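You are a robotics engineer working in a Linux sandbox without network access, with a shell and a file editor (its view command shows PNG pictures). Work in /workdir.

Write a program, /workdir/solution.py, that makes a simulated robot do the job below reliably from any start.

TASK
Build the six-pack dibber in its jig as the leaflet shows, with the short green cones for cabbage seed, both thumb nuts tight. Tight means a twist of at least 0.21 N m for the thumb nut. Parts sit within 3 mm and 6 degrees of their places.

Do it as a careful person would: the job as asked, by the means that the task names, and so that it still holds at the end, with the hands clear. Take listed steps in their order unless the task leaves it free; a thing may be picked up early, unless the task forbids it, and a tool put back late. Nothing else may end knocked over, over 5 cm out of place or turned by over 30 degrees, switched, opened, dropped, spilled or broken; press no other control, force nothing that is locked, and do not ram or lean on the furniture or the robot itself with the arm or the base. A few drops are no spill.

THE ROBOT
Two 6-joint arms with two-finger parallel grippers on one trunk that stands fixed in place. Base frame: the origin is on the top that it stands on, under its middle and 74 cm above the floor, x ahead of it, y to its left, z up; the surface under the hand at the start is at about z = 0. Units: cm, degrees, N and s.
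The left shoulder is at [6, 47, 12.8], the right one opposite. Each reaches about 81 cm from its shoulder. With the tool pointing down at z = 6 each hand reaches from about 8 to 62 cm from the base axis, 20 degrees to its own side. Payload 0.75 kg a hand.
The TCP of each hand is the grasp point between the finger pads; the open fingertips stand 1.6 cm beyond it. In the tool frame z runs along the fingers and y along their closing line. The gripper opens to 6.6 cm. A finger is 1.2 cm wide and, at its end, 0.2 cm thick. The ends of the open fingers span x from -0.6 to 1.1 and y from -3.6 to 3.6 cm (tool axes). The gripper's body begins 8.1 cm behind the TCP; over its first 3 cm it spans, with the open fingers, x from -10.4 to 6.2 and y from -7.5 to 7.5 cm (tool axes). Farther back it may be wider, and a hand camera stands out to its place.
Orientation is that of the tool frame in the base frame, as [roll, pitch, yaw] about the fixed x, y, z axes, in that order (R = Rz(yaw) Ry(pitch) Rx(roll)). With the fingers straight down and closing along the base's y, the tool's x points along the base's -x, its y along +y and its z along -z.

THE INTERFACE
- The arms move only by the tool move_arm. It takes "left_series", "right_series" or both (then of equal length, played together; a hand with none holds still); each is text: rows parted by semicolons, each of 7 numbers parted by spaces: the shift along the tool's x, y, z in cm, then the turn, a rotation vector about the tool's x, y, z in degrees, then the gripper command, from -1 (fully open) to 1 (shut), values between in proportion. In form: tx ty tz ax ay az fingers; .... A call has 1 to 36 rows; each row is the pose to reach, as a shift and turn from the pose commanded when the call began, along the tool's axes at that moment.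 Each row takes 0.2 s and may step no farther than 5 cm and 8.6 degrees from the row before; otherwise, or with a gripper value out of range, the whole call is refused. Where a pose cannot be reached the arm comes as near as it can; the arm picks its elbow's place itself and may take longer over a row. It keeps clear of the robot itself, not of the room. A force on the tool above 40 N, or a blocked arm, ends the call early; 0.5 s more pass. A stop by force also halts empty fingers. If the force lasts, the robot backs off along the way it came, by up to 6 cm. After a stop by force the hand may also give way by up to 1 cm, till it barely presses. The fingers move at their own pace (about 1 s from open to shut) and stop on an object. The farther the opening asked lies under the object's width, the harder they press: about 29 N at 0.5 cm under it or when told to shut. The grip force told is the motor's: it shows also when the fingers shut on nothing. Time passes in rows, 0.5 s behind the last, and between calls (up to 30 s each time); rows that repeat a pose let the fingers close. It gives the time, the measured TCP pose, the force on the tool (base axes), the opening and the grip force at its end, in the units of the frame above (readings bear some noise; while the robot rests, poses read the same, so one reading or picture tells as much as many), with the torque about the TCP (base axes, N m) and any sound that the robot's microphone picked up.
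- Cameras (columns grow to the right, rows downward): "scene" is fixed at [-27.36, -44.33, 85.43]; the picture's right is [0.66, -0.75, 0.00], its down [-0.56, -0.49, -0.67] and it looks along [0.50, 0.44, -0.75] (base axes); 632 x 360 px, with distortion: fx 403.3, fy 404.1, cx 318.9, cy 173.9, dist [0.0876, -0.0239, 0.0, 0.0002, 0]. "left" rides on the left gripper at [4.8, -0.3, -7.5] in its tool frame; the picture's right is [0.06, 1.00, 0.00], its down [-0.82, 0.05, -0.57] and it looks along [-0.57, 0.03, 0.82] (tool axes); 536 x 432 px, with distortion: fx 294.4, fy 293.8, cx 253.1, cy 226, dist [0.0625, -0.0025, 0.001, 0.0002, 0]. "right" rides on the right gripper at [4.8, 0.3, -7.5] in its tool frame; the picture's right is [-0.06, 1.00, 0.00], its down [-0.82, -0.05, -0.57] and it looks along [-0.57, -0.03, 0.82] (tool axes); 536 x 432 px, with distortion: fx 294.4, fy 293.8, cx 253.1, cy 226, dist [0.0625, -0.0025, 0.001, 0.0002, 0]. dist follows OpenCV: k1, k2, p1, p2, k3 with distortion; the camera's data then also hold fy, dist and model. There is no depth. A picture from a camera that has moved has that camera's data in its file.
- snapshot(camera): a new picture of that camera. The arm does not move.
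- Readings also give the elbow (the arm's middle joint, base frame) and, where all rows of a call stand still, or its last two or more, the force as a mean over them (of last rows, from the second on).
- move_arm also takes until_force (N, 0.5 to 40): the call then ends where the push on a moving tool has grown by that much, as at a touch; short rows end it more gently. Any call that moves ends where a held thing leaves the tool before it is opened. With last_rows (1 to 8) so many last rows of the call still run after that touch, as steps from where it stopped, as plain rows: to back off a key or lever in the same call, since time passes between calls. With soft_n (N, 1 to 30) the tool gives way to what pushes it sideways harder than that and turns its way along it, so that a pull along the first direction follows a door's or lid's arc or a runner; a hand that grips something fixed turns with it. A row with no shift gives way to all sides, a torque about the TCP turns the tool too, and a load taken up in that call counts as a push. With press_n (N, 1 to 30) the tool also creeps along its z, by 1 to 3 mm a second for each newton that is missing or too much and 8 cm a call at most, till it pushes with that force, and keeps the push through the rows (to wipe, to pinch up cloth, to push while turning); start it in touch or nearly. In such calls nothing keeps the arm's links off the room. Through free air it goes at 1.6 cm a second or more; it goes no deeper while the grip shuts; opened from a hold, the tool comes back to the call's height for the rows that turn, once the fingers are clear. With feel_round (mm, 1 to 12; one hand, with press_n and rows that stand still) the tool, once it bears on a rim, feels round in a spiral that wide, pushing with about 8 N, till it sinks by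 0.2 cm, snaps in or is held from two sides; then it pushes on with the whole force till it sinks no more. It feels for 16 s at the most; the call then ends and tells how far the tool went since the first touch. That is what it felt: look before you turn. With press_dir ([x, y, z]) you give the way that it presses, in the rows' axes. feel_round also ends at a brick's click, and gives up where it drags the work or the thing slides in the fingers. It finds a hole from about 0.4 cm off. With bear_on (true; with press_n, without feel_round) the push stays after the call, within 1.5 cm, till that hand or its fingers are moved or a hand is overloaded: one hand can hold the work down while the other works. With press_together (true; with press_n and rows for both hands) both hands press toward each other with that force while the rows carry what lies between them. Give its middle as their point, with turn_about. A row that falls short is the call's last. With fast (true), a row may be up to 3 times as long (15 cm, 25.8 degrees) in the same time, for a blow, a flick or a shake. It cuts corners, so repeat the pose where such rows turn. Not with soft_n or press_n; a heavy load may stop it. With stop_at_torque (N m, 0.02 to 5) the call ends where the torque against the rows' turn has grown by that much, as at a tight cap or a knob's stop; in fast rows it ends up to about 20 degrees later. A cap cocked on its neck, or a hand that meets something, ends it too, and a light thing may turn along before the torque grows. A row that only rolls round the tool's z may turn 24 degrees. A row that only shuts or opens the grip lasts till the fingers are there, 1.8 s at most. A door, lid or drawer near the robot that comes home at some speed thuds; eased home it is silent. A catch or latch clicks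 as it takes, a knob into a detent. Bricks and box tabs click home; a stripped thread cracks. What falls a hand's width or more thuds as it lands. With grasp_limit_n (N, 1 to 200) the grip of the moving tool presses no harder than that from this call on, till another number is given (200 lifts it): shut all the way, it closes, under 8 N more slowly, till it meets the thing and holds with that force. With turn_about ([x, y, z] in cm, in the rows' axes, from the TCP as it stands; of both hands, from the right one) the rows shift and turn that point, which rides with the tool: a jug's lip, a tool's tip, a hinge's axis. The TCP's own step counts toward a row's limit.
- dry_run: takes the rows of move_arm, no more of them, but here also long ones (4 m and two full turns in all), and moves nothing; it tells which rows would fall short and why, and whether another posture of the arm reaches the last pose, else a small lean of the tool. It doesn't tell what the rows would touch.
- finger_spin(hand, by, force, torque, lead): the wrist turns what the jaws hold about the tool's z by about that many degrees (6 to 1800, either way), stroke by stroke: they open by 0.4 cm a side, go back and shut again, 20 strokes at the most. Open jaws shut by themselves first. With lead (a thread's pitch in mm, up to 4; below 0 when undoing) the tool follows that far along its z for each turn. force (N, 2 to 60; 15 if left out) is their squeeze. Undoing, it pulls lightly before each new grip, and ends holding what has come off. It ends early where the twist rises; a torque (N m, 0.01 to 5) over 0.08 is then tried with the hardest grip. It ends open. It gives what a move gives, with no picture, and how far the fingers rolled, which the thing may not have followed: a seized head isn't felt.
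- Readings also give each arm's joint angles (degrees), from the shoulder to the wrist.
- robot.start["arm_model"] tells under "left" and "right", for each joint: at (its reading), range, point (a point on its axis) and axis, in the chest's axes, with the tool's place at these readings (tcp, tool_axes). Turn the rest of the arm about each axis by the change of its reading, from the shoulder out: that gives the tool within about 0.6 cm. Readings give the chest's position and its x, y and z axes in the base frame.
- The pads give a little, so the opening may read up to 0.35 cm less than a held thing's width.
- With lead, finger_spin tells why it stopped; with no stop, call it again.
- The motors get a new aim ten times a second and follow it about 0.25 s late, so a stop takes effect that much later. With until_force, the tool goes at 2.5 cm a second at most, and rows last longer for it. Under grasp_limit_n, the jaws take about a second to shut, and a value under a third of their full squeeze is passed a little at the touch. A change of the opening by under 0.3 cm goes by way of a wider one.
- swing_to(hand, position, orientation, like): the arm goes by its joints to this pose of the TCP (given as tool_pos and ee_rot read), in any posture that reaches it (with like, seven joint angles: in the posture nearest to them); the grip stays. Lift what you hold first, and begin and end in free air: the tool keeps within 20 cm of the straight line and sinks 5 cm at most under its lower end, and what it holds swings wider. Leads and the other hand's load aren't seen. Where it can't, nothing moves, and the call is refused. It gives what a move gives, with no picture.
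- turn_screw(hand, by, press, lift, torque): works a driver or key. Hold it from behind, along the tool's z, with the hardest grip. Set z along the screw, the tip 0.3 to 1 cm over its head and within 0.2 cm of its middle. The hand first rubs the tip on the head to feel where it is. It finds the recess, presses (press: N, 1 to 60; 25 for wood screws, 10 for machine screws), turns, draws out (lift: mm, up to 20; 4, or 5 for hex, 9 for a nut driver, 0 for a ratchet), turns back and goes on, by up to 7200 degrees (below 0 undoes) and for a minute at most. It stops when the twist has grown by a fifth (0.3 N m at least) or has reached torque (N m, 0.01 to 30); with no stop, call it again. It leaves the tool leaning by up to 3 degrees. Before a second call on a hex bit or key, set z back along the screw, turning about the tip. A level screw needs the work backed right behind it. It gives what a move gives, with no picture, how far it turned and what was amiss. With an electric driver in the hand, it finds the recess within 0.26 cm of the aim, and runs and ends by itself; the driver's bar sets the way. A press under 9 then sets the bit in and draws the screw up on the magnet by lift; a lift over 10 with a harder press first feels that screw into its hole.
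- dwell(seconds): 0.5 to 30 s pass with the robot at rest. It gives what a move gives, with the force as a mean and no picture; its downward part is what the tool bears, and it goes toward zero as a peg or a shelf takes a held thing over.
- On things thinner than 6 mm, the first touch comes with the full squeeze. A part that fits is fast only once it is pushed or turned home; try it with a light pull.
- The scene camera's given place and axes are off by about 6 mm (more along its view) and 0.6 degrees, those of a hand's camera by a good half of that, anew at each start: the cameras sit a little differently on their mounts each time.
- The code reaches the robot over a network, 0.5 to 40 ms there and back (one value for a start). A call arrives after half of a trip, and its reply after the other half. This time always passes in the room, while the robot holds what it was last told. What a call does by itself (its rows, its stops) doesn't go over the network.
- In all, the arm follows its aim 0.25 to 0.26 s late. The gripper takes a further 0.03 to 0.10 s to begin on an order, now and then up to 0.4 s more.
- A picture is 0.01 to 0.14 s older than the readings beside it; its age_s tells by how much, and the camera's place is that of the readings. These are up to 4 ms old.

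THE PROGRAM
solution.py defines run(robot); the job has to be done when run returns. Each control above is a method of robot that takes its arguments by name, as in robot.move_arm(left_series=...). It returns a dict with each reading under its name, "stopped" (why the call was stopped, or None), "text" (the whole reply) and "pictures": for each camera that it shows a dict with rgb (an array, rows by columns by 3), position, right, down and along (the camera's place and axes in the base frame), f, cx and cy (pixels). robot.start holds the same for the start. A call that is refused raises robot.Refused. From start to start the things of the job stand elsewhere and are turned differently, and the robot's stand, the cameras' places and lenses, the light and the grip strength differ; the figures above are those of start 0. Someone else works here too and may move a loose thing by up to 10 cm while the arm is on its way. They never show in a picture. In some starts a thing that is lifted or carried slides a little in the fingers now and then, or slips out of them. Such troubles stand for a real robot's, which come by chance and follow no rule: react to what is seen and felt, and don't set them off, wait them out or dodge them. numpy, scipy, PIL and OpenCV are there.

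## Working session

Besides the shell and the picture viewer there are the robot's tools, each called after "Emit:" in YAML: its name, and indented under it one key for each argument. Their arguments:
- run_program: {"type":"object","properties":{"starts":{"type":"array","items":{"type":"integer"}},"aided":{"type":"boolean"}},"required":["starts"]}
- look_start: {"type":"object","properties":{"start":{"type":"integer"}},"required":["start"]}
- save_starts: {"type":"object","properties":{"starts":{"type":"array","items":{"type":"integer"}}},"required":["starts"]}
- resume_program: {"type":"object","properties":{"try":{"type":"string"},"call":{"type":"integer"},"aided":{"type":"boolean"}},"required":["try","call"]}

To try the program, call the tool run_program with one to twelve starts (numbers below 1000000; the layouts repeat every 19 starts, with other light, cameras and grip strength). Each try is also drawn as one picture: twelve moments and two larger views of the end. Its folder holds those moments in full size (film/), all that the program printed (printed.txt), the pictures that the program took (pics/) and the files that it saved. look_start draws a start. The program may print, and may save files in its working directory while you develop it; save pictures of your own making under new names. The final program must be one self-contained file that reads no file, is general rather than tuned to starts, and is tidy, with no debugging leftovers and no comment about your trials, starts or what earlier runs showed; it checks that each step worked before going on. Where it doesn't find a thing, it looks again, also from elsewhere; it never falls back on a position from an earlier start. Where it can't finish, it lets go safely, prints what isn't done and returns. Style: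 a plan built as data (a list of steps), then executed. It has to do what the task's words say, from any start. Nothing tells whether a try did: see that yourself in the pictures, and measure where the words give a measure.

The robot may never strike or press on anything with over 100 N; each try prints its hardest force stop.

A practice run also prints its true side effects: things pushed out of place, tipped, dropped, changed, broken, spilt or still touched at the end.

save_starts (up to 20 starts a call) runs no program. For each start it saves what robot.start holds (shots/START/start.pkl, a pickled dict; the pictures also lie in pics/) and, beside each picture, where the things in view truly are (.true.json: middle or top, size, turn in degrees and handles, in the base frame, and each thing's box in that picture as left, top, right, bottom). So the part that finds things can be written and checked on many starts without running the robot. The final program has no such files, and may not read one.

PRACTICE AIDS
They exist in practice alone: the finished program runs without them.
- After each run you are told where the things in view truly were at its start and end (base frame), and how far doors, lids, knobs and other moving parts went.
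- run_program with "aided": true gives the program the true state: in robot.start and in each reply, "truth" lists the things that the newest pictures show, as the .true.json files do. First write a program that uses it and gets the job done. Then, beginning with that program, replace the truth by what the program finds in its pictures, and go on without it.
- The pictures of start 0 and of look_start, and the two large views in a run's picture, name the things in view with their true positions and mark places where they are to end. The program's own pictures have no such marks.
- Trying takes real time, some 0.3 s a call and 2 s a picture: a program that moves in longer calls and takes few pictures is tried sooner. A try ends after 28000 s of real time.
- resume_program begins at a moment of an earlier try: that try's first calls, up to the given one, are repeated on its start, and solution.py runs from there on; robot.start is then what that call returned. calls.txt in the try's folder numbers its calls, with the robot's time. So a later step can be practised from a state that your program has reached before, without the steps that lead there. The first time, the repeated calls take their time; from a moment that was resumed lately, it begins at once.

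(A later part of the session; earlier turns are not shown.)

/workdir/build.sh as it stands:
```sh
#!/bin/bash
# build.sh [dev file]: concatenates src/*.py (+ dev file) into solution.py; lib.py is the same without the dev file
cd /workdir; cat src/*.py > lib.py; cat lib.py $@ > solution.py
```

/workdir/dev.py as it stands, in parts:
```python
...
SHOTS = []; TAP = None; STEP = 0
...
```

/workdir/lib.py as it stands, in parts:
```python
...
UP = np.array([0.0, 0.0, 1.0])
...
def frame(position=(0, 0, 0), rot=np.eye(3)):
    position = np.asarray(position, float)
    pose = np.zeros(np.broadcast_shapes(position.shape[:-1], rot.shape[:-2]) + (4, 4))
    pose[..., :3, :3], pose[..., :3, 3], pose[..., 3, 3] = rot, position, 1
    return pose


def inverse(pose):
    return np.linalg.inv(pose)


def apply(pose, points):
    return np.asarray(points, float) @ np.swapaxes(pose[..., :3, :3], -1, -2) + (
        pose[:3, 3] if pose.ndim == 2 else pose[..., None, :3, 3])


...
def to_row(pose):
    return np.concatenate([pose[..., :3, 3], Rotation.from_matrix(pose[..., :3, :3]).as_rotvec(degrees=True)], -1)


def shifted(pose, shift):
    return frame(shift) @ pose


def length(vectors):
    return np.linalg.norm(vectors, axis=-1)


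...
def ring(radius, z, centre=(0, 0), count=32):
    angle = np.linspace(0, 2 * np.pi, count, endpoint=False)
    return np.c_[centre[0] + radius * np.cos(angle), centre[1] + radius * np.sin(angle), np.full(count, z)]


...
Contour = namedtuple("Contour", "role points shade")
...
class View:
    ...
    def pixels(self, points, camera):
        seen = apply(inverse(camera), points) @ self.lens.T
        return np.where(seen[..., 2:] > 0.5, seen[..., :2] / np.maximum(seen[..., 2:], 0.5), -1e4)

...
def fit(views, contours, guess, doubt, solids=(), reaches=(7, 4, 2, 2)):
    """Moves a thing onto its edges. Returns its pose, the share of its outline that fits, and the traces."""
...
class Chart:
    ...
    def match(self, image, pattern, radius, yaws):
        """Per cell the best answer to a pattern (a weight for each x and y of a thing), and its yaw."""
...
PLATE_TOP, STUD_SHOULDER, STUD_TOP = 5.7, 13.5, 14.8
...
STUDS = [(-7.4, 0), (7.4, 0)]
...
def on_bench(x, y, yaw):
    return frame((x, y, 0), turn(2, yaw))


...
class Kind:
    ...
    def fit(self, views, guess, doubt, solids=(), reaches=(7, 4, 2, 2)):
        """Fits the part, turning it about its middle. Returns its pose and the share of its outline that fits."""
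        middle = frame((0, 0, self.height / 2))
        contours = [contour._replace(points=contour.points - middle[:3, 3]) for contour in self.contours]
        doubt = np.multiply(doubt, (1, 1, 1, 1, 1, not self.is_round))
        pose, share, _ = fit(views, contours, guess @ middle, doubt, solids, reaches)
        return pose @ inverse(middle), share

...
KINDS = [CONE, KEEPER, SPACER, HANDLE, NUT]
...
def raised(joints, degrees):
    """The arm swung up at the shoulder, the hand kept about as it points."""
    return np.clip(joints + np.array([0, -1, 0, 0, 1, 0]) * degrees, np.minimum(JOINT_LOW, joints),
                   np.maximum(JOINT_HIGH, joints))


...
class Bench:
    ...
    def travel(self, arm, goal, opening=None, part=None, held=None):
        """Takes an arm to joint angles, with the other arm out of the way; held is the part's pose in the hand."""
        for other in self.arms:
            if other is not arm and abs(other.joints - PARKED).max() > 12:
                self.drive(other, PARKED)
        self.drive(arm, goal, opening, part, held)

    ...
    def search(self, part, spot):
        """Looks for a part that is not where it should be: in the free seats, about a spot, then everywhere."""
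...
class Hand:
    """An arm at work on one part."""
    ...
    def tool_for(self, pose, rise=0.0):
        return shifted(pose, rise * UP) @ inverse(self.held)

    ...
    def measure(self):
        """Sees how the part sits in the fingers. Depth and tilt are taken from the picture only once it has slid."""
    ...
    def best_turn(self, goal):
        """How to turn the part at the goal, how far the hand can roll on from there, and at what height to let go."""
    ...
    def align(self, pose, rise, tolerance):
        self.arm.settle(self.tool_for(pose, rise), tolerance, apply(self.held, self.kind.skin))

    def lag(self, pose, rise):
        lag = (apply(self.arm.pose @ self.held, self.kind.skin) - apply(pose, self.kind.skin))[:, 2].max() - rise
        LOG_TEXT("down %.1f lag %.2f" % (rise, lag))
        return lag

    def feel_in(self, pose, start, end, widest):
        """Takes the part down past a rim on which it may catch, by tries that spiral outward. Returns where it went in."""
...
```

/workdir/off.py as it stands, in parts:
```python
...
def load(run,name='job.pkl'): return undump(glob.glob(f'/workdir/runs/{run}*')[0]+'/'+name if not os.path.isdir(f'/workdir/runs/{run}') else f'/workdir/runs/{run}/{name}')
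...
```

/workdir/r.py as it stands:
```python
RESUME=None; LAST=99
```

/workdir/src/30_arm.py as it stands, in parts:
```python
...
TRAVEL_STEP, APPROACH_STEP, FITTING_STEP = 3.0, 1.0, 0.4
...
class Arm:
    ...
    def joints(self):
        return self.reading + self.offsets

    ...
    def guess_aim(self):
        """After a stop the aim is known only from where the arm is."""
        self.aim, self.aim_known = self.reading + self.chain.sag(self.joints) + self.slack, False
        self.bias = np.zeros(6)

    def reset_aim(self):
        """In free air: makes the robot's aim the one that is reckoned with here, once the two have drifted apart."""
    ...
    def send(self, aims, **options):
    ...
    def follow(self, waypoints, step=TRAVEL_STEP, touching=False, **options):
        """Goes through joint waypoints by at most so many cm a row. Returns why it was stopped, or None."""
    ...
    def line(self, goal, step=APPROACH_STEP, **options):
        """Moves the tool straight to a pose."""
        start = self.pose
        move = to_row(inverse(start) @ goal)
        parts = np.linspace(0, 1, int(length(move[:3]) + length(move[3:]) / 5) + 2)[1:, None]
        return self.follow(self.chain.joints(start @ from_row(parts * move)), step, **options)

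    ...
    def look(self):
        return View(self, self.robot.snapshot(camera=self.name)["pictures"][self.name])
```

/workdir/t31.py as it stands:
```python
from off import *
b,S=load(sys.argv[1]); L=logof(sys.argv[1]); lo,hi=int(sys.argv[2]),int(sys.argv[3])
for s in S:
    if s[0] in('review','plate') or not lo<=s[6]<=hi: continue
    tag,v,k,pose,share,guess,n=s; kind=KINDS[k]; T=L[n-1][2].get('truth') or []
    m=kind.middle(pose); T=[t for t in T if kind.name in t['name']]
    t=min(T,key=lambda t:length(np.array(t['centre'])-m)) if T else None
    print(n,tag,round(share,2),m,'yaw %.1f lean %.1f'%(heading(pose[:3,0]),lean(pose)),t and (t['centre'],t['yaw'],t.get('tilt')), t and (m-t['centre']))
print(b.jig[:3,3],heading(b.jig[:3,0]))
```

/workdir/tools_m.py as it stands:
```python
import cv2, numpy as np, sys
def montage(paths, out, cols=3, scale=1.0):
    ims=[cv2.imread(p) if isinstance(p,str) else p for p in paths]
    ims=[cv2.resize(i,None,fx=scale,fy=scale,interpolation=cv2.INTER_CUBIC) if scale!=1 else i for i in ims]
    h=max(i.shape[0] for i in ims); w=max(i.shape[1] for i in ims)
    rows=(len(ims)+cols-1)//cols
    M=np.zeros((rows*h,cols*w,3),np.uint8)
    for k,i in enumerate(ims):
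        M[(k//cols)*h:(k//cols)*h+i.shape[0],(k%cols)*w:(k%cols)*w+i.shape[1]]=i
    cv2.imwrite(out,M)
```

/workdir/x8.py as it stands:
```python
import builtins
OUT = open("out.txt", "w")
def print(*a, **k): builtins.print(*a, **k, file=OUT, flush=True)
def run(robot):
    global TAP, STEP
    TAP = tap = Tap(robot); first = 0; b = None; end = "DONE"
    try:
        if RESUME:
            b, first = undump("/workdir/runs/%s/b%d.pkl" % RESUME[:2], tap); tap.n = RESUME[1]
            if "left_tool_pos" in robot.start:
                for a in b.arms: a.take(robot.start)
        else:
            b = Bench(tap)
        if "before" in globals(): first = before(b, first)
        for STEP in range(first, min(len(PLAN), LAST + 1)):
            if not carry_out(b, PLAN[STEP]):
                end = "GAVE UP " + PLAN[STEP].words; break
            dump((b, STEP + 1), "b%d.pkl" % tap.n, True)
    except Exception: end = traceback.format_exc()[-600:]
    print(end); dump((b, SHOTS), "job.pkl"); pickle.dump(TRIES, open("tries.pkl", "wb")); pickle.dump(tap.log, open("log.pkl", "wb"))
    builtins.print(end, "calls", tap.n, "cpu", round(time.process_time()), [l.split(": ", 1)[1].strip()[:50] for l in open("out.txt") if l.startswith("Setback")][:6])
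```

```bash
cd /workdir; cat > o.sh <<'E'
#!/bin/bash
# o.sh run from to : compact out.txt lines by call number
awk -v a=$2 -v b=$3 '{ if (match($0,/\[[0-9]+\]/) && RSTART<4) n=substr($0,RSTART+1,RLENGTH-2)+0; if (n>=a && n<=b) print }' runs/$1/out.txt | sed 's/  */ /g; s/-0\. /0 /g; s/ 0\. / 0 /g; s/-0\.\]/0]/; s/leaflet True//' | cut -c1-${W:-200}
E
chmod +x o.sh; grep -n "Setback\|^\[" runs/025_start29/out.txt | cut -c1-150 | tail -32; echo; grep -n "Setback\|^\[" runs/025_start41/out.txt | cut -c1-150 | head -40
```

```text
3:[70] short cone [18.99 16.51  1.91] 0 right tilt -25 cost 0.7 seat 2 
13:[98] short cone [35.3   7.75  1.9 ] 0 right tilt 30 cost 1.2 seat 1 
22:[120] short cone [25.27 17.6   1.95] 0 right tilt -30 cost 1.4 seat 0 
32:[144] short cone [22.07 27.82  1.97] 0 left tilt 35 cost 1.5 seat 3 
41:[170] short cone [27.84 33.27  1.96] 0 left tilt -30 cost 1.6 seat 4 
50:[193] short cone [46.35 15.18  1.96] 0 left tilt 25 cost 3.5 seat 5 
59:[226] keeper plate [ 23.28 -34.4    0.58] 0 right tilt 5 cost 0.2 seat 0 
71:Setback in 'lay the keeper plate on the cones': stopped in row 19 (right hand): the held thing left the tool; the commanded pose is now the measure
72:[287] keeper plate [21.36 -9.63  0.8 ] 0 right tilt 10 cost 0.6 seat 0 
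146:Setback in 'lay the keeper plate on the cones': the keeper plate does not go into its place
147:[507] keeper plate [21.56 -9.73  0.85] 0 right tilt 0 cost 0.1 seat 0 
155:Setback in 'lay the keeper plate on the cones': the keeper plate is not where it was
156:[559] keeper plate [21.7  -9.87  0.9 ] 0 right tilt 0 cost 0.9 seat 0 
164:Setback in 'lay the keeper plate on the cones': the keeper plate is not where it was
165:[612] keeper plate [21.64 -9.81  0.91] 0 right tilt 5 cost 1.5 seat 0 
173:Setback in 'lay the keeper plate on the cones': the keeper plate is not where it was
174:[665] keeper plate [21.69 -9.86  0.92] 0 right tilt 0 cost 1.0 seat 0 
251:Setback in 'lay the keeper plate on the cones': the keeper plate does not go into its place
252:[887] keeper plate [ 22.14 -10.14   0.91] 0 right tilt 15 cost 1.6 seat 0 
277:[945] spacer [ 46.57 -13.39   1.92] 0 right tilt 0 cost 0.0 seat 0 
292:[1013] spacer [  8.25 -13.25   1.99] 0 right tilt -5 cost 0.0 seat 1 
298:Setback in 'slide the two spacers onto the studs': the spacer is not where it was
300:Setback in 'slide the two spacers onto the studs': a spacer is not to be seen
302:Setback in 'slide the two spacers onto the studs': a spacer is not to be seen
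304:Setback in 'slide the two spacers onto the studs': a spacer is not to be seen
306:Setback in 'slide the two spacers onto the studs': a spacer is not to be seen
308:Setback in 'slide the two spacers onto the studs': a spacer is not to be seen
310:Setback in 'slide the two spacers onto the studs': a spacer is not to be seen
312:Setback in 'slide the two spacers onto the studs': a spacer is not to be seen
314:Setback in 'slide the two spacers onto the studs': a spacer is not to be seen
316:Setback in 'slide the two spacers onto the studs': a spacer is not to be seen

3:[68] short cone [-1.25 16.23  1.95] 0 left tilt 0 cost 0.0 seat 0 
13:[91] short cone [25.31 -5.51  1.92] 0 right tilt -5 cost 0.0 seat 5 
22:[114] short cone [24.91 16.06  1.97] 0 left tilt -10 cost 0.1 seat 4 
31:[136] short cone [ 3.04 21.78  1.92] 0 left tilt -10 cost 0.1 seat 1 
37:Setback in 'set the six short green cones in the plate': the short cone is not where it was
38:[153] short cone [4.24 8.44 1.93] 0 left tilt 15 cost 0.5 seat 2 
47:[179] short cone [ 5.89 33.32  1.96] 0 left tilt 45 cost 4.6 seat 3 
57:[201] short cone [ 3.29 29.86  1.95] 179 left tilt -75 cost inf seat 1 
61:Setback in 'set the six short green cones in the plate': a short cone had to be pushed out into the open
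62:[221] short cone [ 1.86 25.27  1.96] 179 left tilt -75 cost inf seat 1 
66:Setback in 'set the six short green cones in the plate': a short cone had to be pushed out into the open
67:[241] short cone [-2.17 20.36  2.  ] 179 left tilt -75 cost inf seat 1 
72:Setback in 'set the six short green cones in the plate': a short cone had to be pushed out into the open
73:[264] short cone [12.13  0.45  5.07] 0 right tilt -30 cost 3.9 seat 1 
79:Setback in 'set the six short green cones in the plate': the short cone is not where it was
80:[316] short cone [-2.95 26.3   2.07] 176 left tilt -75 cost inf seat 1 
85:Setback in 'set the six short green cones in the plate': a short cone had to be pushed out into the open
86:[338] short cone [-6.74 31.2   1.94] 179 left tilt -75 cost inf seat 1 
91:Setback in 'set the six short green cones in the plate': a short cone had to be pushed out into the open
92:[362] short cone [-13.13  30.85   1.89] 179 left tilt -75 cost inf seat 1 
97:Setback in 'set the six short green cones in the plate': a short cone had to be pushed out into the open
99:Setback in 'set the six short green cones in the plate': a short cone is not to be seen
101:[492] short cone [-17.39  26.13   1.32] 77 left tilt -40 cost 5.1 seat 1 
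106:Setback in 'set the six short green cones in the plate': the short cone is not where it was
108:[579] short cone [-15.25  25.1    2.77] 25 left tilt -10 cost 0.8 seat 1 
113:Setback in 'set the six short green cones in the plate': the short cone is not where it was
115:Setback in 'set the six short green cones in the plate': a short cone is not to be seen
117:Setback in 'set the six short green cones in the plate': a short cone is not to be seen
119:Setback in 'set the six short green cones in the plate': a short cone is not to be seen
```

View /workdir/runs/025_start41/film.png

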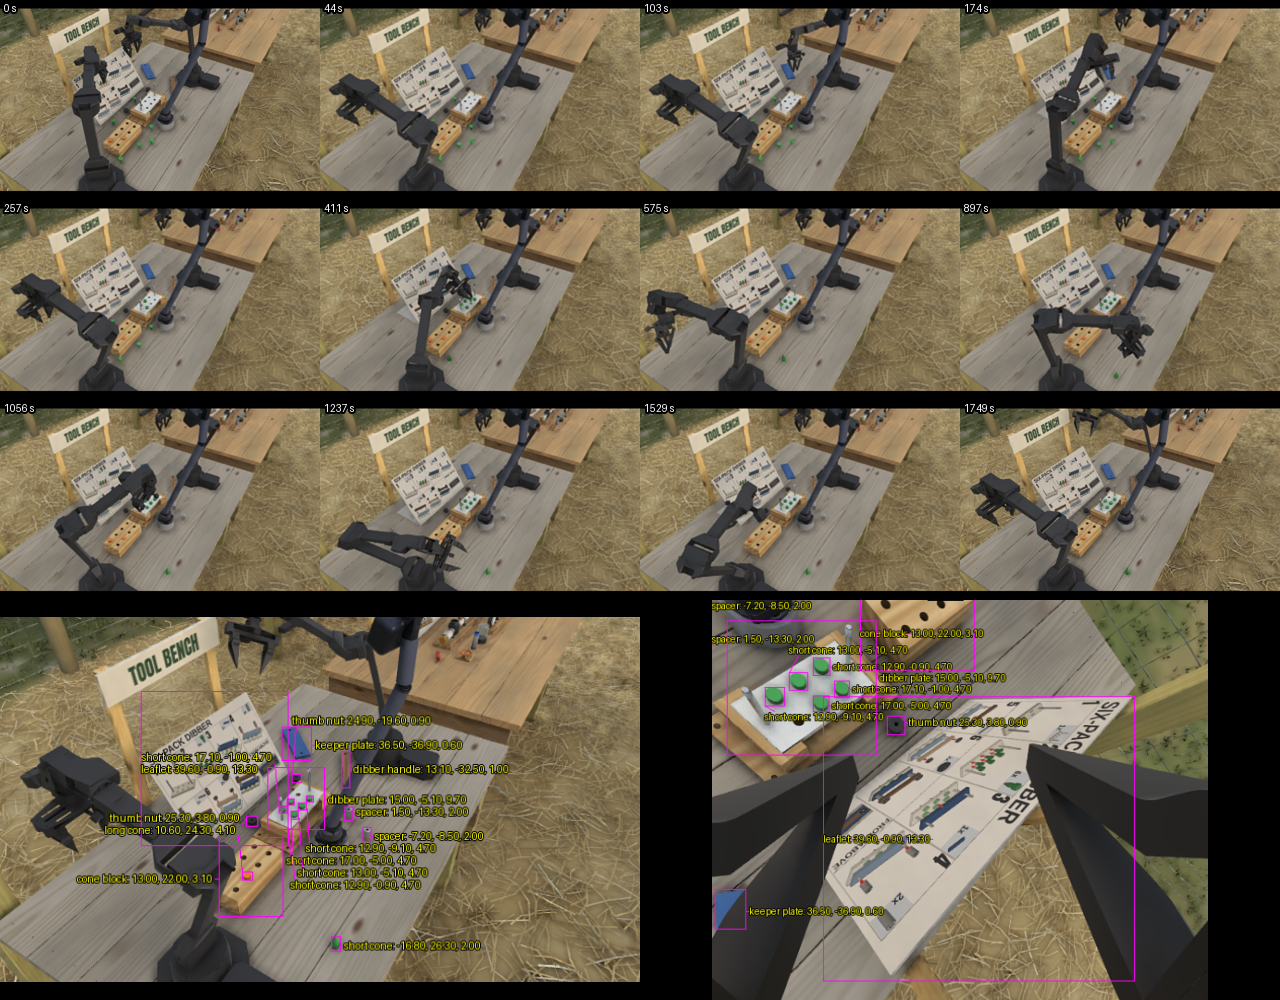

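```bash
cd /workdir && W=130 ./o.sh 025_start31 215 480 | head -75 | paste - - ; python t31.py 025_start31 235 300 | cut -c1-170
```

```text
[215] short cone [22.98 24.33 0.68] 75 left tilt 40 cost 3.5 seat 4 	 before 1.0 [ 0.02 -0.07 -0.23 0 0.14 0 ]
 before 1.0 [-0.02 0.02 -0.04 -0.62 1.83 0 ]	 held 0.97 [ 0.02 -0.03 0 0 0. 0 ]
 held 0.97 [-0.07 0.02 0 0 0 0 ]	 held 1.0 [0 0.02 0 0 0 0. ]
 [238] down 2.2 lag 0.20	 [239] down 0.4 lag 0.28
 placed 1.0 [ 0.02 -0.11 -0.14 0.11 -0.02 0 ]	[242] keeper plate [ 31.84 -29.37 0.6 ] 0 right tilt 5 cost 0.4 seat 0 
 [245] plate 1.00 190 [-0.09 -0.05 0 0. 0 0.05]	 before 1.0 [-0.04 0.04 0 0. 0 -0.07]
 before 1.0 [-0.06 0.03 0 0. 0 -0.01]	 held 0.9 [ 0.12 0.08 0 0 0 -0.05]
 held 0.82 [ 0 0 0 0 0 -0.1]	 held 0.87 [-0.01 0 0. 0 0 -0.08]
 held 0.83 [ 0 0 0 0 0 -0.04]	 [271] down 7.2 lag -0.18
 held 0.86 [ 0.17 0.02 0 0 0 -0.03]	 slid 0.96 [ 0.19 -0.03 -0.13 0.19 -0.87 0.35]
 [276] down 5.8 lag 0.89	 held 1.0 [ 0 0. 0 0 0. 0.01]
 held 0.94 [ 0.04 0 0 0. 0 -0.04]	 [288] down 5.8 lag 0.87
 held 1.0 [0 0 0 0 0 0.]	 held 0.96 [ 0.1 0 0 0. 0 -0.04]
 [294] down 5.8 lag 0.93	 held 1.0 [-0.01 0 0 0 0. 0 ]
 held 0.96 [ 0.01 0 0 0. 0 -0.01]	 [299] down 5.8 lag 0.91
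 held 0.95 [-0.01 0 0. 0 0 0 ]	 held 0.96 [ 0.01 0 0 0. 0 -0.01]
 [308] down 5.8 lag 0.94	 held 1.0 [-0.01 0 0. 0 0 0 ]
 held 0.96 [ 0.01 0 0 0 0 0.01]	 [317] down 5.8 lag 0.93
 held 1.0 [-0.01 0 0. 0 0 -0.01]	 held 0.96 [ 0.01 0 0 0. 0 -0.01]
 [325] down 5.8 lag 0.90	 held 0.98 [-0.01 0 0 0 0. 0 ]
 held 0.94 [ 0.01 0 0 0. 0 0 ]	 [337] down 5.8 lag 0.90
 held 1.0 [-0.01 0 0. 0 0 0.01]	 held 0.96 [0 0 0 0 0 -0.02]
 [347] down 5.8 lag 0.94	 held 0.93 [0 0 0. 0 0. 0.]
 held 0.96 [ 0.01 0 0 0. 0 0 ]	 [352] down 5.8 lag 0.91
 held 1.0 [-0.01 0 0 0 0. 0.01]	 held 0.96 [ 0 0 0 0 0 0.]
 [362] down 5.8 lag 0.91	 held 1.0 [-0.01 0 0 0 0 -0.01]
 held 0.96 [ 0.01 0 0 0 0 0 ]	 [371] down 5.8 lag 0.91
 held 0.93 [-0.01 0 0 0 0 0 ]	 held 0.94 [ 0.01 0 0 0 0 0. ]
 [384] down 5.8 lag 0.92	 held 0.93 [-0.01 0 0. 0 0. -0.01]
 held 0.96 [ 0.02 0 0 0. 0 -0.02]	 [394] down 5.8 lag 0.93
 held 1.0 [-0.01 0 0. 0 0. -0.01]	 held 0.96 [ 0.03 0 0 0 0 0.01]
 [404] down 5.8 lag 0.96	 held 0.93 [-0.01 0 0. 0 0. 0.01]
 held 0.96 [ 0.02 0 0 0 0 0.02]	 [417] down 5.8 lag 0.92
 [417] the keeper plate does not go into its place	 [433] parts  block [36.72 23.01] [('spacer', 14.0, -24.0, 2.0, 0), ('spacer', 52.8, -6.5, 1.9, 0), ('thumb ', 24.2, -11.2, 0.9, 0
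Setback in 'lay the keeper plate on the cones': the keeper plate does not go into its place	[433] keeper plate [ 31.68 -29.07 0.59] 0 right tilt 5 cost 0.5 seat 0 
 [435] plate 1.00 179 [ 0.25 -0.05 0 0. 0 -0.1 ]	 before 0.98 [-0.12 0 0. 0 0. -0.08]
 before 1.0 [ 0.01 -0.01 0 0. 0 -0.02]	 held 0.97 [ 0.14 0.07 0 0. 0 -0.31]
 held 0.8 [0 0.01 0 0 0. -0.14]	
242 placed 1.0 [37.91 -8.88  4.56] yaw 90.6 lean 0.1 ([38.1, -9.1, 4.7], -64.0, 0) [-0.19  0.22 -0.14]
247 before 1.0 [ 31.8 -29.4   0.6] yaw 82.6 lean 0.0 ([31.8, -29.5, 0.6], 82.0, 0) [-0.   0.1  0. ]
249 before 1.0 [ 31.76 -29.46   0.6 ] yaw 82.6 lean 0.0 ([31.8, -29.5, 0.6], 82.0, 0) [-0.04  0.04  0.  ]
254 held 0.9 [ 31.76 -29.41   0.6 ] yaw 82.3 lean 0.2 ([31.8, -29.5, 0.6], 82.0, 0) [-0.04  0.09 -0.  ]
256 held 0.82 [ 31.62 -29.63   3.62] yaw 82.1 lean 0.4 ([31.7, -29.7, 3.6], 82.0, 0) [-0.08  0.07  0.02]
259 held 0.87 [39.97 -4.78 16.23] yaw -89.2 lean 0.5 ([40.1, -5.1, 16.3], -89.0, 1) [-0.13  0.32 -0.07]
271 held 0.83 [39.91 -4.68 14.24] yaw -89.2 lean 0.0 ([40.1, -5.0, 14.3], -89.0, 0) [-0.19  0.32 -0.06]
276 held 0.86 [39.99 -4.86 14.05] yaw -89.3 lean 1.3 ([40.1, -5.0, 14.1], -89.0, 1) [-0.11  0.14 -0.05]
276 slid 0.96 [39.95 -4.87 13.92] yaw -88.9 lean 1.1 ([40.1, -5.0, 14.1], -89.0, 1) [-0.15  0.13 -0.18]
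278 held 1.0 [39.95 -4.72 14.49] yaw -89.0 lean 0.1 ([40.1, -4.8, 14.7], -90.0, 0) [-0.15  0.08 -0.21]
288 held 0.94 [40.02 -4.77 13.9 ] yaw -89.4 lean 0.4 ([40.2, -4.8, 14.1], -90.0, 0) [-0.18  0.03 -0.2 ]
290 held 1.0 [39.94 -4.77 14.44] yaw -89.2 lean 0.3 ([40.1, -4.8, 14.6], -90.0, 0) [-0.16  0.03 -0.16]
294 held 0.96 [39.97 -4.84 13.89] yaw -89.7 lean 0.9 ([40.2, -4.8, 14.1], -90.0, 0) [-0.23 -0.04 -0.21]
296 held 1.0 [39.95 -4.8  14.34] yaw -89.5 lean 0.2 ([40.1, -4.8, 14.5], -90.0, 1) [-0.15 -0.   -0.16]
299 held 0.96 [40.03 -4.79 13.96] yaw -89.5 lean 0.5 ([40.2, -4.8, 14.1], -90.0, 0) [-0.17  0.01 -0.14]
[39.93 -4.79  0.  ] 90.49898566483972
```

```bash
cd /workdir && python - <<'E'
import re,glob
for r in sorted(glob.glob('runs/025*')):
    out=[];cur=None
    for l in open(r+'/out.txt'):
        m=re.match(r'\[(\d+)\] (\w+).* (left|right) tilt (-?\d+).*seat (\w+)',l)
        if m: cur=[m[2][:2]+m[3][0]+m[4],{}]; out.append(cur)
        m=re.search(r'down ([\d.]+) lag',l)
        if m and cur: cur[1][m[1]]=cur[1].get(m[1],0)+1
    print(r[-7:],' '.join('%s:%s'%(a,'/'.join(str(v) for v in list(d.values())[:2 if a[:2]!='sh' else 1])) for a,d in out if d and a[:2]!='th' and (a[:2]!='sh' or max(d.values())>1)))
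E
cat > t54.py <<'E'
from off import *
b,S=load(sys.argv[1]); ims=[]
for c in sys.argv[2:]:
    tag,v,k,pose,share,guess,n=[s for s in S if s[0]=='held' and s[6]>=int(c)][0]
    P=apply(pose,[(x,0,KINDS[k].height) for x in (-7.4,7.4)]); u=v.pixels(P,v.camera); u=u[np.argmin(length(u-v.size/2))].astype(int)
    im=cv2.resize(v.rgb[u[1]-20:u[1]+20,u[0]-24:u[0]+24,::-1],None,fx=6,fy=6,interpolation=cv2.INTER_CUBIC); cv2.putText(im,str(n),(4,14),0,.45,(0,255,255),1); ims.append(im)
full=cv2.resize(v.rgb[...,::-1],(288,240)); ims.append(full); ims+=[0*full]*(-len(ims)%4)
cv2.imwrite('v.png',np.vstack([np.hstack(ims[i:i+4]) for i in range(0,len(ims),4)]))
E
python t54.py 025_start31 259 271 276 288 294 308 337
```

```text
start26 ker0:1/1 spr-10:1/1 spr20:2/1 har0:1/7
start28 ker5:1/3 spr0:1/1 spr-35:1/1 har15:1/8
start29 ker10:2/16 ker0:1/16 ker15:4/1 spr0:1/1
start30 ker5:1/1 spr-5:2/6 spr5:1/1 har0:1/1
start31 ker5:1/16 ker5:1/16 ker10:1/1 spr0:1/2 spr-25:4/1 har-5:1/16 har-10:1/16 har-5:9/2
start36 ker25:1/1 spr-15:1/3 spr45:1/2 hal-10:1/3
start37 ker20:1/5 spl0:1/1 spr-15:1/1 har30:1/3
start39 ker5:1/1 spl0:1/1 spr0:1/1 har0:1/3
start40 ker10:2/6 spr0:4/1 spr0:4/1 har0:4/1
start41 
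start42 ker5:1/1 spr0:2/1 spr-25:1/5 har-10:1/7
start43 ker10:1/10 spr0:2/1 spl-15:1/1 har-10:6/1
```

View /workdir/v.png

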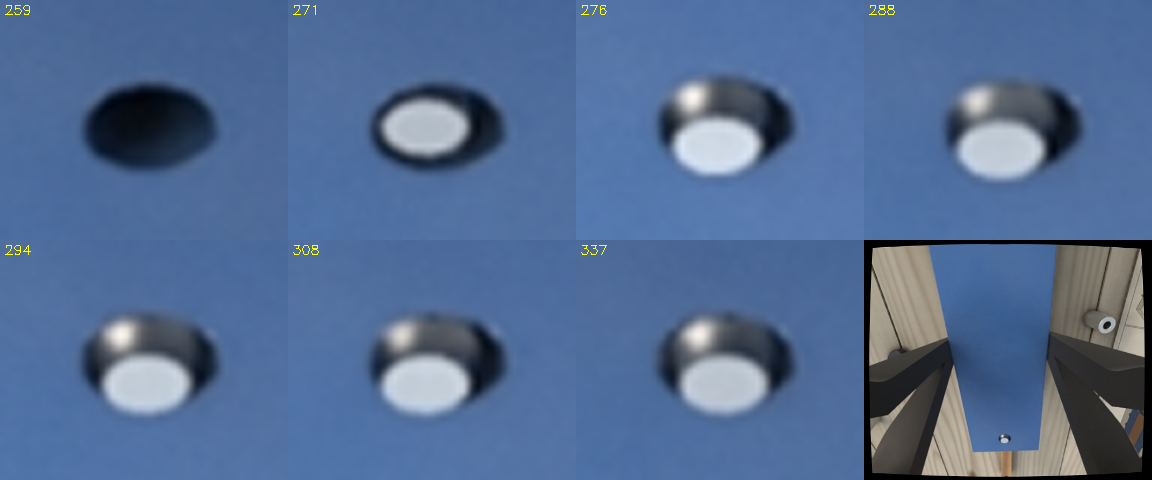

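```bash
cd /workdir && cat > x9.py <<'E'
STUD_CONTOURS = [Contour("face", ring(0.33, 0), "light")]
def ecc(self):
    view = self.arm.look(); tool = view.camera @ inverse(self.arm.mount); pose = tool @ self.held; kind = self.kind
    holes = apply(pose, [(*s, kind.height) for s in STUDS]); i = np.argmin(length(view.pixels(holes, view.camera) - view.size / 2))
    hp, hs, _ = fit([view], [Contour("hole", ring(0.5, 0), "light")], frame(holes[i], pose[:3, :3]), (0.1, 0.1, 0, 0, 0, 0), (), (4, 2, 2))
    sp, ss, _ = fit([view], STUD_CONTOURS, frame((*hp[:2, 3], STUD_TOP), pose[:3, :3]), (0.3, 0.2, 0, 0, 0, 0), (), (5, 3, 2, 2))
    e = (inverse(hp) @ sp)[:3, 3]; SHOTS.append(("ecc", view, KINDS.index(kind), pose, ss, sp, TAP.n))
    return e, hs, ss, i
def xput(self, goal):
    arm, rng = self.arm, np.random.default_rng(SEED)
    turned, arc, drop = self.best_turn(goal); pose0 = goal.pose @ turned
    above = arm.chain.joints(self.tool_for(pose0, goal.hover))
    self.bench.travel(arm, raised(above, 3), part=self.part, held=self.held); arm.follow([above], APPROACH_STEP); self.measure()
    sh = STUD_SHOULDER - goal.pose[2, 3]
    for trial in range(TRIALS):
        err = rng.normal(0, (0.1, 0.1, 0.3))
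        for s in STRATS:
            self.align(pose0, goal.hover, 0.1); self.measure()
            pose = self.feel_in(pose0 @ on_bench(*err), goal.hover, goal.probes[0], 0.45); n0 = TAP.n; ok = False
            for k in range(12):
                if s == "F":
                    if k: arm.line(self.tool_for(pose, sh + 0.4)); arm.reset_aim(); self.measure()
                    self.align(pose, sh + 0.3, 0.1)
                    r = arm.send(np.array([arm.aim] * 2), press_n=6, feel_round=3, press_dir=(-arm.pose[2, :3]).tolist()); arm.guess_aim()
                    print("   F", r["text"].split("\n")[-1][:200]); self.measure(); ok = self.lag(pose, sh) < -0.4
                    if ok or k == 2: break
                    continue
                d = rng.normal(0, (0.09, 0.09 if s == "B" else 0.02, 0.4)) * (k > 0)
                aim = pose @ on_bench(*d)
                self.align(aim, sh + 0.4, 0.06)
                e, hs, ss, i = ecc(self)
                if s == "C" and ss > 0.5 and abs(e[1]) > 0.04:
                    pose = pose @ on_bench(0, e[1], 0); aim = pose @ on_bench(*d); self.align(aim, sh + 0.4, 0.06); e, hs, ss, i = ecc(self)
                at = to_row(inverse(pose0) @ arm.pose @ self.held)
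                arm.line(self.tool_for(aim, sh - 0.8), FITTING_STEP, touching=True)
                self.measure(); at2 = to_row(inverse(pose0) @ arm.pose @ self.held); lag = self.lag(aim, sh - 0.8); ok = lag < 0.45
                print("PECK", s, trial, k, at[[0, 1, 2, 5]], at2[[0, 1, 5]], "e", e, round(hs, 2), round(ss, 2), i, "lag %.2f" % lag, np.round(TAP.log[-2][2][arm.name + "_wrist_force"]))
                if ok: break
            print("RESULT", s, trial, err, ok, k + 1, TAP.n - n0)
            arm.line(shifted(arm.pose, (goal.pose[2, 3] + goal.hover - (arm.pose @ self.held)[2, 3]) * UP)); arm.reset_aim(); self.measure()
    raise SystemError
Hand.put = xput
SEED, TRIALS, STRATS = 1, 7, "BCF"
E
echo 'RESUME=("025_start31",242); LAST=4' > r.py; ./build.sh dev.py r.py x8.py x9.py
```

```text
(no output)
```

Emit:
resume_program:
  try: "025_start31"
  call: 242
  aided: true

```text
start 31: the program ran to its end; ended at 2956 s after 2225 calls; force stops 0; side effects: none; picture: runs/026_start31/film.png
truly, at the start (base frame, cm): short cone middle [31.5, 34.1, 2.0], turned 157.0 degrees; short cone middle [50.2, 21.3, 2.0], turned 94.0 degrees; short cone middle [28.2, 12.3, 2.0], turned -121.0 degrees; short cone middle [32.1, -4.3, 2.0], turned -145.0 degrees; short cone middle [30.5, 20.9, 2.0], turned 115.0 degrees; short cone middle [46.7, 11.6, 2.0], turned 51.0 degrees; keeper plate middle [31.8, -29.5, 0.6], turned 82.0 degrees; dibber handle middle [39.9, -35.4, 1.0], turned -91.0 degrees; spacer middle [14.0, -24.0, 2.0], turned -15.0 degrees; thumb nut middle [49.0, 18.8, 0.9], turned 57.0 degrees; thumb nut middle [24.3, -11.3, 0.9], turned -176.0 degrees; dibber plate middle [40.0, -5.0, 9.7], turned -90.0 degrees; long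 cone middle [34.9, 25.2, 4.1], turned -92.0 degrees; cone block middle [37.2, 22.8, 3.1], turned -92.0 degrees; long cone middle [39.8, 29.6, 4.1], turned -92.0 degrees; leaflet middle [66.7, -7.5, 13.3], turned -88.0 degrees
truly, at the end (base frame, cm): short cone middle [38.0, -4.9, 4.7], turned 135.0 degrees; short cone middle [42.0, -9.0, 4.7], turned 135.0 degrees; short cone middle [42.0, -0.9, 4.7], turned -134.0 degrees; short cone middle [42.1, -4.9, 4.7], turned 75.0 degrees; short cone middle [38.0, -8.9, 4.7], turned 16.0 degrees; short cone middle [37.9, -0.8, 4.7], turned 76.0 degrees; keeper plate middle [33.4, -28.6, 0.6], turned 79.0 degrees; dibber handle middle [39.9, -35.4, 1.0], turned -91.0 degrees; spacer middle [53.1, -6.9, 2.0], turned 47.0 degrees; spacer middle [14.0, -24.0, 2.0], turned -15.0 degrees; thumb nut middle [49.0, 18.8, 0.9], turned 57.0 degrees; thumb nut middle [24.3, -11.3, 0.9], turned -176.0 degrees; dibber plate middle [40.0, -4.9, 9.7], turned -90.0 degrees; long cone middle [39.8, 29.6, 4.1], turned -92.0 degrees; leaflet middle [66.7, -7.5, 13.3], turned -88.0 degrees; long cone middle [34.9, 25.2, 4.1], turned -92.0 degrees
GAVE UP lay the keeper plate on the cones calls 2467 cpu 86 ['the keeper plate does not go into its place', 'the keeper plate does not go into its place', 'the keeper plate does not go into its place', 'the keeper plate does not go into its place', 'the keeper plate does not go into its place', 'the keeper plate does not go into its place']
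```

```bash
cd /workdir && grep "PECK\|RESULT\|   F \|Setback" runs/026_start31/out.txt | sed 's/  */ /g' | cut -c1-170 | head -90; grep -c "down 7.2" runs/026_start31/out.txt
```

```text
PECK B 0 0 [ 0.06 -0.09 7.16 -0.26] [ 0.14 -0.06 -0.27] e [-0.15 0.09 -0.24] 1.0 0.3 1 lag 0.70 [ 6. 7. 11.]
PECK B 0 1 [ 0.11 0.06 7.1 -0.2 ] [ 0.05 0.07 -0.31] e [-0.22 -0.02 -0.21] 1.0 0.25 1 lag 0.66 [8. 5. 6.]
PECK B 0 2 [ 0.07 -0.06 7.09 -0.05] [ 0.11 0. -0.08] e [-0.21 0.06 -0.15] 1.0 0.3 1 lag 0.69 [ 8. 5. 10.]
PECK B 0 3 [ 0.02 -0.02 7.2 -0.63] [ 0.09 0.07 -0.25] e [ 0.07 0.11 -0.3 ] 0.86 0.4 1 lag 0.72 [10. 6. 7.]
PECK B 0 4 [ 0.1 -0.04 7.24 -0.5 ] [ 0.07 0.06 -0.4 ] e [-0.42 0.03 -0.31] 1.0 0.15 1 lag 0.64 [ 4. -1. 14.]
PECK B 0 5 [ 0.01 -0.13 7.18 -0.29] [ 0.1 0.02 -0.6 ] e [-0.01 0.11 -0.29] 0.95 0.3 1 lag 0.67 [ 7. 2. 10.]
PECK B 0 6 [-0.01 0.08 7.12 -0.01] [ 0.1 0.08 -0.03] e [ 0.05 -0.09 -0.21] 0.81 0.6 1 lag 0.67 [8. 4. 8.]
PECK B 0 7 [-0.14 -0.2 7.34 -0.43] [ 0.09 -0.06 -0.57] e [ 0.42 0.08 -0.39] 0.95 0.65 1 lag 0.64 [ 1. -6. 13.]
PECK B 0 8 [ 0.05 -0.13 7.08 -0.2 ] [ 0.09 -0.06 0.01] e [-0.03 0.11 -0.19] 0.76 0.4 1 lag 0.65 [ 6. 2. 10.]
PECK B 0 9 [ 0.18 -0.29 7.18 -0.26] [ 0.09 -0.14 -0.18] e [-0.23 0.12 -0.27] 1.0 0.2 1 lag 0.67 [ 6. 6. 12.]
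PECK B 0 10 [ 0.26 -0.09 7.23 -0.11] [0.18 0.08 0.04] e [-0.36 0.01 -0.36] 1.0 0.15 1 lag 0.74 [10. 11. 5.]
PECK B 0 11 [ 0.09 -0.11 7.33 -0.31] [ 0.12 -0.13 -0.14] e [-0.27 -0.02 -0.44] 1.0 0.15 1 lag 0.71 [8. 3. 9.]
RESULT B 0 [0.03 0.08 0.1 ] False 12 105
PECK C 0 0 [ 0.29 -0.04 7.12 -0.28] [ 0.23 -0.01 -0.07] e [-0.54 0.01 -0.22] 1.0 0.15 1 lag 0.75 [10. 10. 5.]
PECK C 0 1 [ 0.27 -0.07 7.36 -0.33] [ 0.16 0.04 -0.06] e [-0.21 -0.07 -0.48] 1.0 0.2 1 lag 0.75 [10. 8. 6.]
PECK C 0 2 [ 0.28 -0.05 7.18 -0.88] [ 0.06 0.04 -0.13] e [-0.4 -0.03 -0.33] 1.0 0.15 1 lag 0.65 [ 6. 4. 13.]
PECK C 0 3 [ 0.26 -0.04 7.23 0.01] [ 0.35 -0.01 -0.04] e [-0.44 0. -0.29] 1.0 0.1 1 lag -0.30 [5. 7. 3.]
RESULT C 0 [0.03 0.08 0.1 ] True 4 27
Setback in 'lay the keeper plate on the cones': the keeper plate does not go into its place
PECK B 0 0 [ 0.05 0.12 7.11 -0.05] [0.1 0.06 0.19] e [ 0.08 -0.05 -0.2 ] 0.71 0.7 1 lag 0.66 [8. 7. 2.]
PECK B 0 1 [0.03 0.1 7.18 0.38] [0.3 0.07 0.49] e [ 0.12 -0.07 -0.27] 0.76 0.7 1 lag 0.73 [2. 2. 6.]
PECK B 0 2 [0.03 0.06 7.18 0.28] [0.08 0.09 0.16] e [ 0.08 0.12 -0.31] 1.0 0.05 1 lag 0.73 [7. 7. 6.]
PECK B 0 3 [-0.03 0.09 7.26 -0.09] [ 0.03 0.11 -0.13] e [-0.11 -0.03 -0.36] 1.0 0.2 1 lag 0.66 [ 6. 4. 11.]
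PECK B 0 4 [0.03 0.06 7.27 0.03] [0.06 0.14 0.02] e [-0.14 0.01 -0.34] 1.0 0.1 1 lag 0.68 [ 5. 5. 11.]
PECK B 0 5 [0.03 0.12 7.11 0.06] [ 0.01 0.14 -0.01] e [-0.13 -0.09 -0.21] 1.0 0.35 1 lag 0.65 [ 3. 0. 13.]
PECK B 0 6 [-0.03 0.17 7.22 0.25] [0.03 0.13 0.04] e [-0.04 -0.1 -0.3 ] 1.0 0.35 1 lag 0.64 [ 2. 1. 13.]
PECK B 0 7 [-0.14 -0.02 7.18 0.21] [ 0.03 0.08 -0.07] e [ 0.23 0.02 -0.32] 1.0 0.75 1 lag 0.64 [-0. -6. 12.]
PECK B 0 8 [-0.04 0.12 7.37 0.04] [0.04 0.11 0.04] e [-0.25 -0.41 -0.46] 1.0 0.2 1 lag 0.64 [ 2. -3. 14.]
PECK B 0 9 [ 0.18 -0.09 7.27 -0. ] [ 0.04 -0.02 0.09] e [ 0. -0. -0.36] 1.0 0.0 1 lag 0.65 [ 3. 3. 10.]
PECK B 0 10 [0.22 0.09 7.21 0.36] [0.11 0.1 0.15] e [ 0. -0. -0.31] 1.0 0.0 1 lag 0.67 [ 3. 4. 13.]
PECK B 0 11 [ 0.09 0.01 7.18 -0.1 ] [0.01 0.14 0.05] e [ 0. -0. -0.34] 1.0 0.0 1 lag 0.60 [ 4. -1. 14.]
RESULT B 0 [0.03 0.08 0.1 ] False 12 96
PECK C 0 0 [0.03 0.11 7.27 0.02] [ 0.03 0.14 -0.01] e [-0.08 -0.12 -0.37] 1.0 0.05 1 lag 0.63 [ 3. 1. 14.]
PECK C 0 1 [0.08 0.07 7.12 0.08] [0.02 0.14 0.08] e [-0.18 -0.04 -0.22] 1.0 0.35 1 lag 0.59 [ 1. -1. 14.]
PECK C 0 2 [0.01 0.12 7.28 0.06] [ 0.05 0.14 -0. ] e [-0.4 -0.08 -0.4 ] 1.0 0.15 1 lag 0.62 [ 2. 1. 13.]
PECK C 0 3 [0.09 0.12 7.21 0.08] [0.03 0.15 0.05] e [-0.27 -0.34 -0.32] 1.0 0.15 1 lag 0.61 [ 2. 2. 12.]
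PECK C 0 4 [ 0.01 0.15 7.25 -0.09] [0.01 0.19 0.06] e [-0.12 -0. -0.36] 1.0 0.1 1 lag 0.66 [ 1. -2. 12.]
PECK C 0 5 [0.12 0. 7.25 0.37] [0.07 0.11 0.2 ] e [ 0. -0. -0.34] 1.0 0.0 1 lag 0.66 [-0. -1. 7.]
PECK C 0 6 [ 0.06 0.07 7.29 -0.03] [0.05 0.14 0.07] e [-0.39 -0.17 -0.37] 1.0 0.2 1 lag 0.65 [ 3. 0. 13.]
PECK C 0 7 [ 0.07 0.07 7.19 -0.29] [ 0.08 0.12 -0.01] e [-0.17 -0.01 -0.33] 1.0 0.1 1 lag 0.66 [6. 4. 8.]
PECK C 0 8 [ 0.03 0.05 7.15 -0.42] [ 0.04 0.13 -0.12] e [-0.1 0.02 -0.28] 1.0 0.35 1 lag 0.63 [ 2. -3. 12.]
PECK C 0 9 [ 0.07 0.04 7.21 -0.46] [ 0.02 0.13 -0.09] e [-0.15 0.06 -0.29] 1.0 0.2 1 lag 0.63 [ 2. -3. 12.]
PECK C 0 10 [ 0.07 0.1 7.21 -0.2 ] [0.02 0.18 0.08] e [-0.2 -0.03 -0.32] 1.0 0.15 1 lag 0.68 [ 0. -3. 11.]
PECK C 0 11 [0.01 0.09 7.28 0.24] [0.03 0.13 0.02] e [-0.1 -0.1 -0.37] 1.0 0.25 1 lag 0.63 [-1. -5. 8.]
RESULT C 0 [0.03 0.08 0.1 ] False 12 85
 F chest axes: [[1.0, 0.0, 0.0001], [0.0, 1.0, 0.0], [-0.0001, 0.0, 1.0]]
RESULT F 0 [0.03 0.08 0.1 ] True 1 2
PECK B 1 0 [ 0.24 -0.38 7.25 0.01] [ 0.2 -0.29 0.1 ] e [ 0.1 -0.11 -0.39] 0.96 0.55 1 lag 0.07 [3. 1. 4.]
RESULT B 1 [ 0.09 -0.03 -0.44] True 1 5
Setback in 'lay the keeper plate on the cones': the keeper plate does not go into its place
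Setback in 'lay the keeper plate on the cones': the keeper plate does not go into its place
Setback in 'lay the keeper plate on the cones': the keeper plate does not go into its place
Setback in 'lay the keeper plate on the cones': the keeper plate does not go into its place
Setback in 'lay the keeper plate on the cones': the keeper plate does not go into its place
Setback in 'lay the keeper plate on the cones': the keeper plate does not go into its place
PECK B 0 0 [ 0.42 -0.02 7.07 0.42] [ 0.43 -0.05 0.69] e [-0.51 -0.07 -0.18] 0.9 0.15 1 lag 0.11 [10. 10. 0.]
RESULT B 0 [0.03 0.08 0.1 ] True 1 6
PECK C 0 0 [ 0.28 -0.05 7.24 -0.43] [ 0.16 0.03 -0.33] e [-0.3 -0.07 -0.32] 0.9 0.15 1 lag 0.73 [12. 13. 6.]
PECK C 0 1 [ 0.28 -0.06 7.32 -0.02] [ 0.16 0.04 -0.01] e [-0.17 -0.07 -0.41] 0.9 0.2 1 lag 0.73 [12. 14. 7.]
PECK C 0 2 [ 0.18 -0.01 7.09 -0.57] [ 0.12 0.04 -0.22] e [-0.51 -0.07 -0.19] 0.9 0.2 1 lag 0.69 [12. 12. 7.]
PECK C 0 3 [ 0.25 -0.02 7.2 -0.16] [ 0.05 0.05 -0.36] e [-0.39 0.04 -0.29] 0.9 0.15 1 lag 0.65 [11. 12. 6.]
PECK C 0 4 [ 0.14 -0.01 7.26 -0.44] [ 0.13 -0.08 -0.34] e [-0.29 -0.01 -0.34] 0.9 0.15 1 lag -0.33 [15. 16. 2.]
RESULT C 0 [0.03 0.08 0.1 ] True 5 25
 F chest axes: [[1.0, 0.0, 0.0], [0.0, 1.0, 0.0], [0.0, 0.0, 1.0]]
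RESULT F 0 [0.03 0.08 0.1 ] True 1 2
PECK B 1 0 [ 0.1 -0.14 7.25 0.67] [ 0.09 -0.09 0.7 ] e [-0.4 0.02 -0.3 ] 1.0 0.15 1 lag 0.70 [ 7. 7. 14.]
PECK B 1 1 [ 0.08 -0.16 7.25 0.78] [ 0.09 -0.05 0.59] e [-0.37 -0.09 -0.31] 1.0 0.15 1 lag 0.71 [11. 10. 7.]
PECK B 1 2 [ 0.37 -0.25 7.22 0.41] [ 0.17 -0.16 0.69] e [-0.37 -0.09 -0.31] 1.0 0.15 1 lag 0.66 [9. 8. 7.]
PECK B 1 3 [ 0.3 -0.12 7.26 1.09] [ 0.31 -0.13 1.01] e [-0.3 -0.08 -0.34] 0.95 0.15 1 lag 0.65 [11. 11. 8.]
PECK B 1 4 [ 0.06 -0.28 7.15 0.74] [ 0.13 -0.15 0.7 ] e [-0.09 -0. -0.21] 0.95 0.3 1 lag 0.65 [ 7. 4. 12.]
PECK B 1 5 [ 0.15 -0.3 7.19 0.44] [ 0.13 -0.19 0.51] e [-0.38 -0.02 -0.3 ] 0.95 0.15 1 lag 0.74 [13. 12. 6.]
PECK B 1 6 [ 0.15 -0.31 7.17 0.68] [ 0.09 -0.13 0.85] e [-0.44 0.01 -0.25] 0.95 0.2 1 lag 0.69 [ 9. 7. 10.]
PECK B 1 7 [ 0.13 -0.24 7.21 0.53] [ 0.08 -0.15 0.54] e [-0.39 0.02 -0.29] 0.95 0.15 1 lag 0.70 [ 4. 1. 13.]
PECK B 1 8 [ 0.21 -0.2 7.31 0.83] [ 0.07 -0.1 1.03] e [-0.28 0. -0.37] 0.95 0.15 1 lag 0.64 [10. 9. 10.]
PECK B 1 9 [ 0.04 -0.11 7.28 0.77] [ 0.13 -0.04 0.42] e [-0.28 0.03 -0.37] 0.95 0.15 1 lag 0.71 [10. 11. 6.]
PECK B 1 10 [ 0.22 -0.23 7.33 0.99] [ 0.22 -0.11 1. ] e [-0.2 0.04 -0.43] 0.95 0.15 1 lag 0.75 [12. 12. 5.]
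PECK B 1 11 [ 0.18 -0.22 7.26 0.47] [ 0.09 -0.18 0.6 ] e [-0.34 -0.02 -0.35] 0.95 0.15 1 lag 0.67 [-4. -8. 7.]
RESULT B 1 [-0.03 0.13 0.3 ] False 12 91
Setback in 'lay the keeper plate on the cones': the keeper plate does not go into its place
185
```

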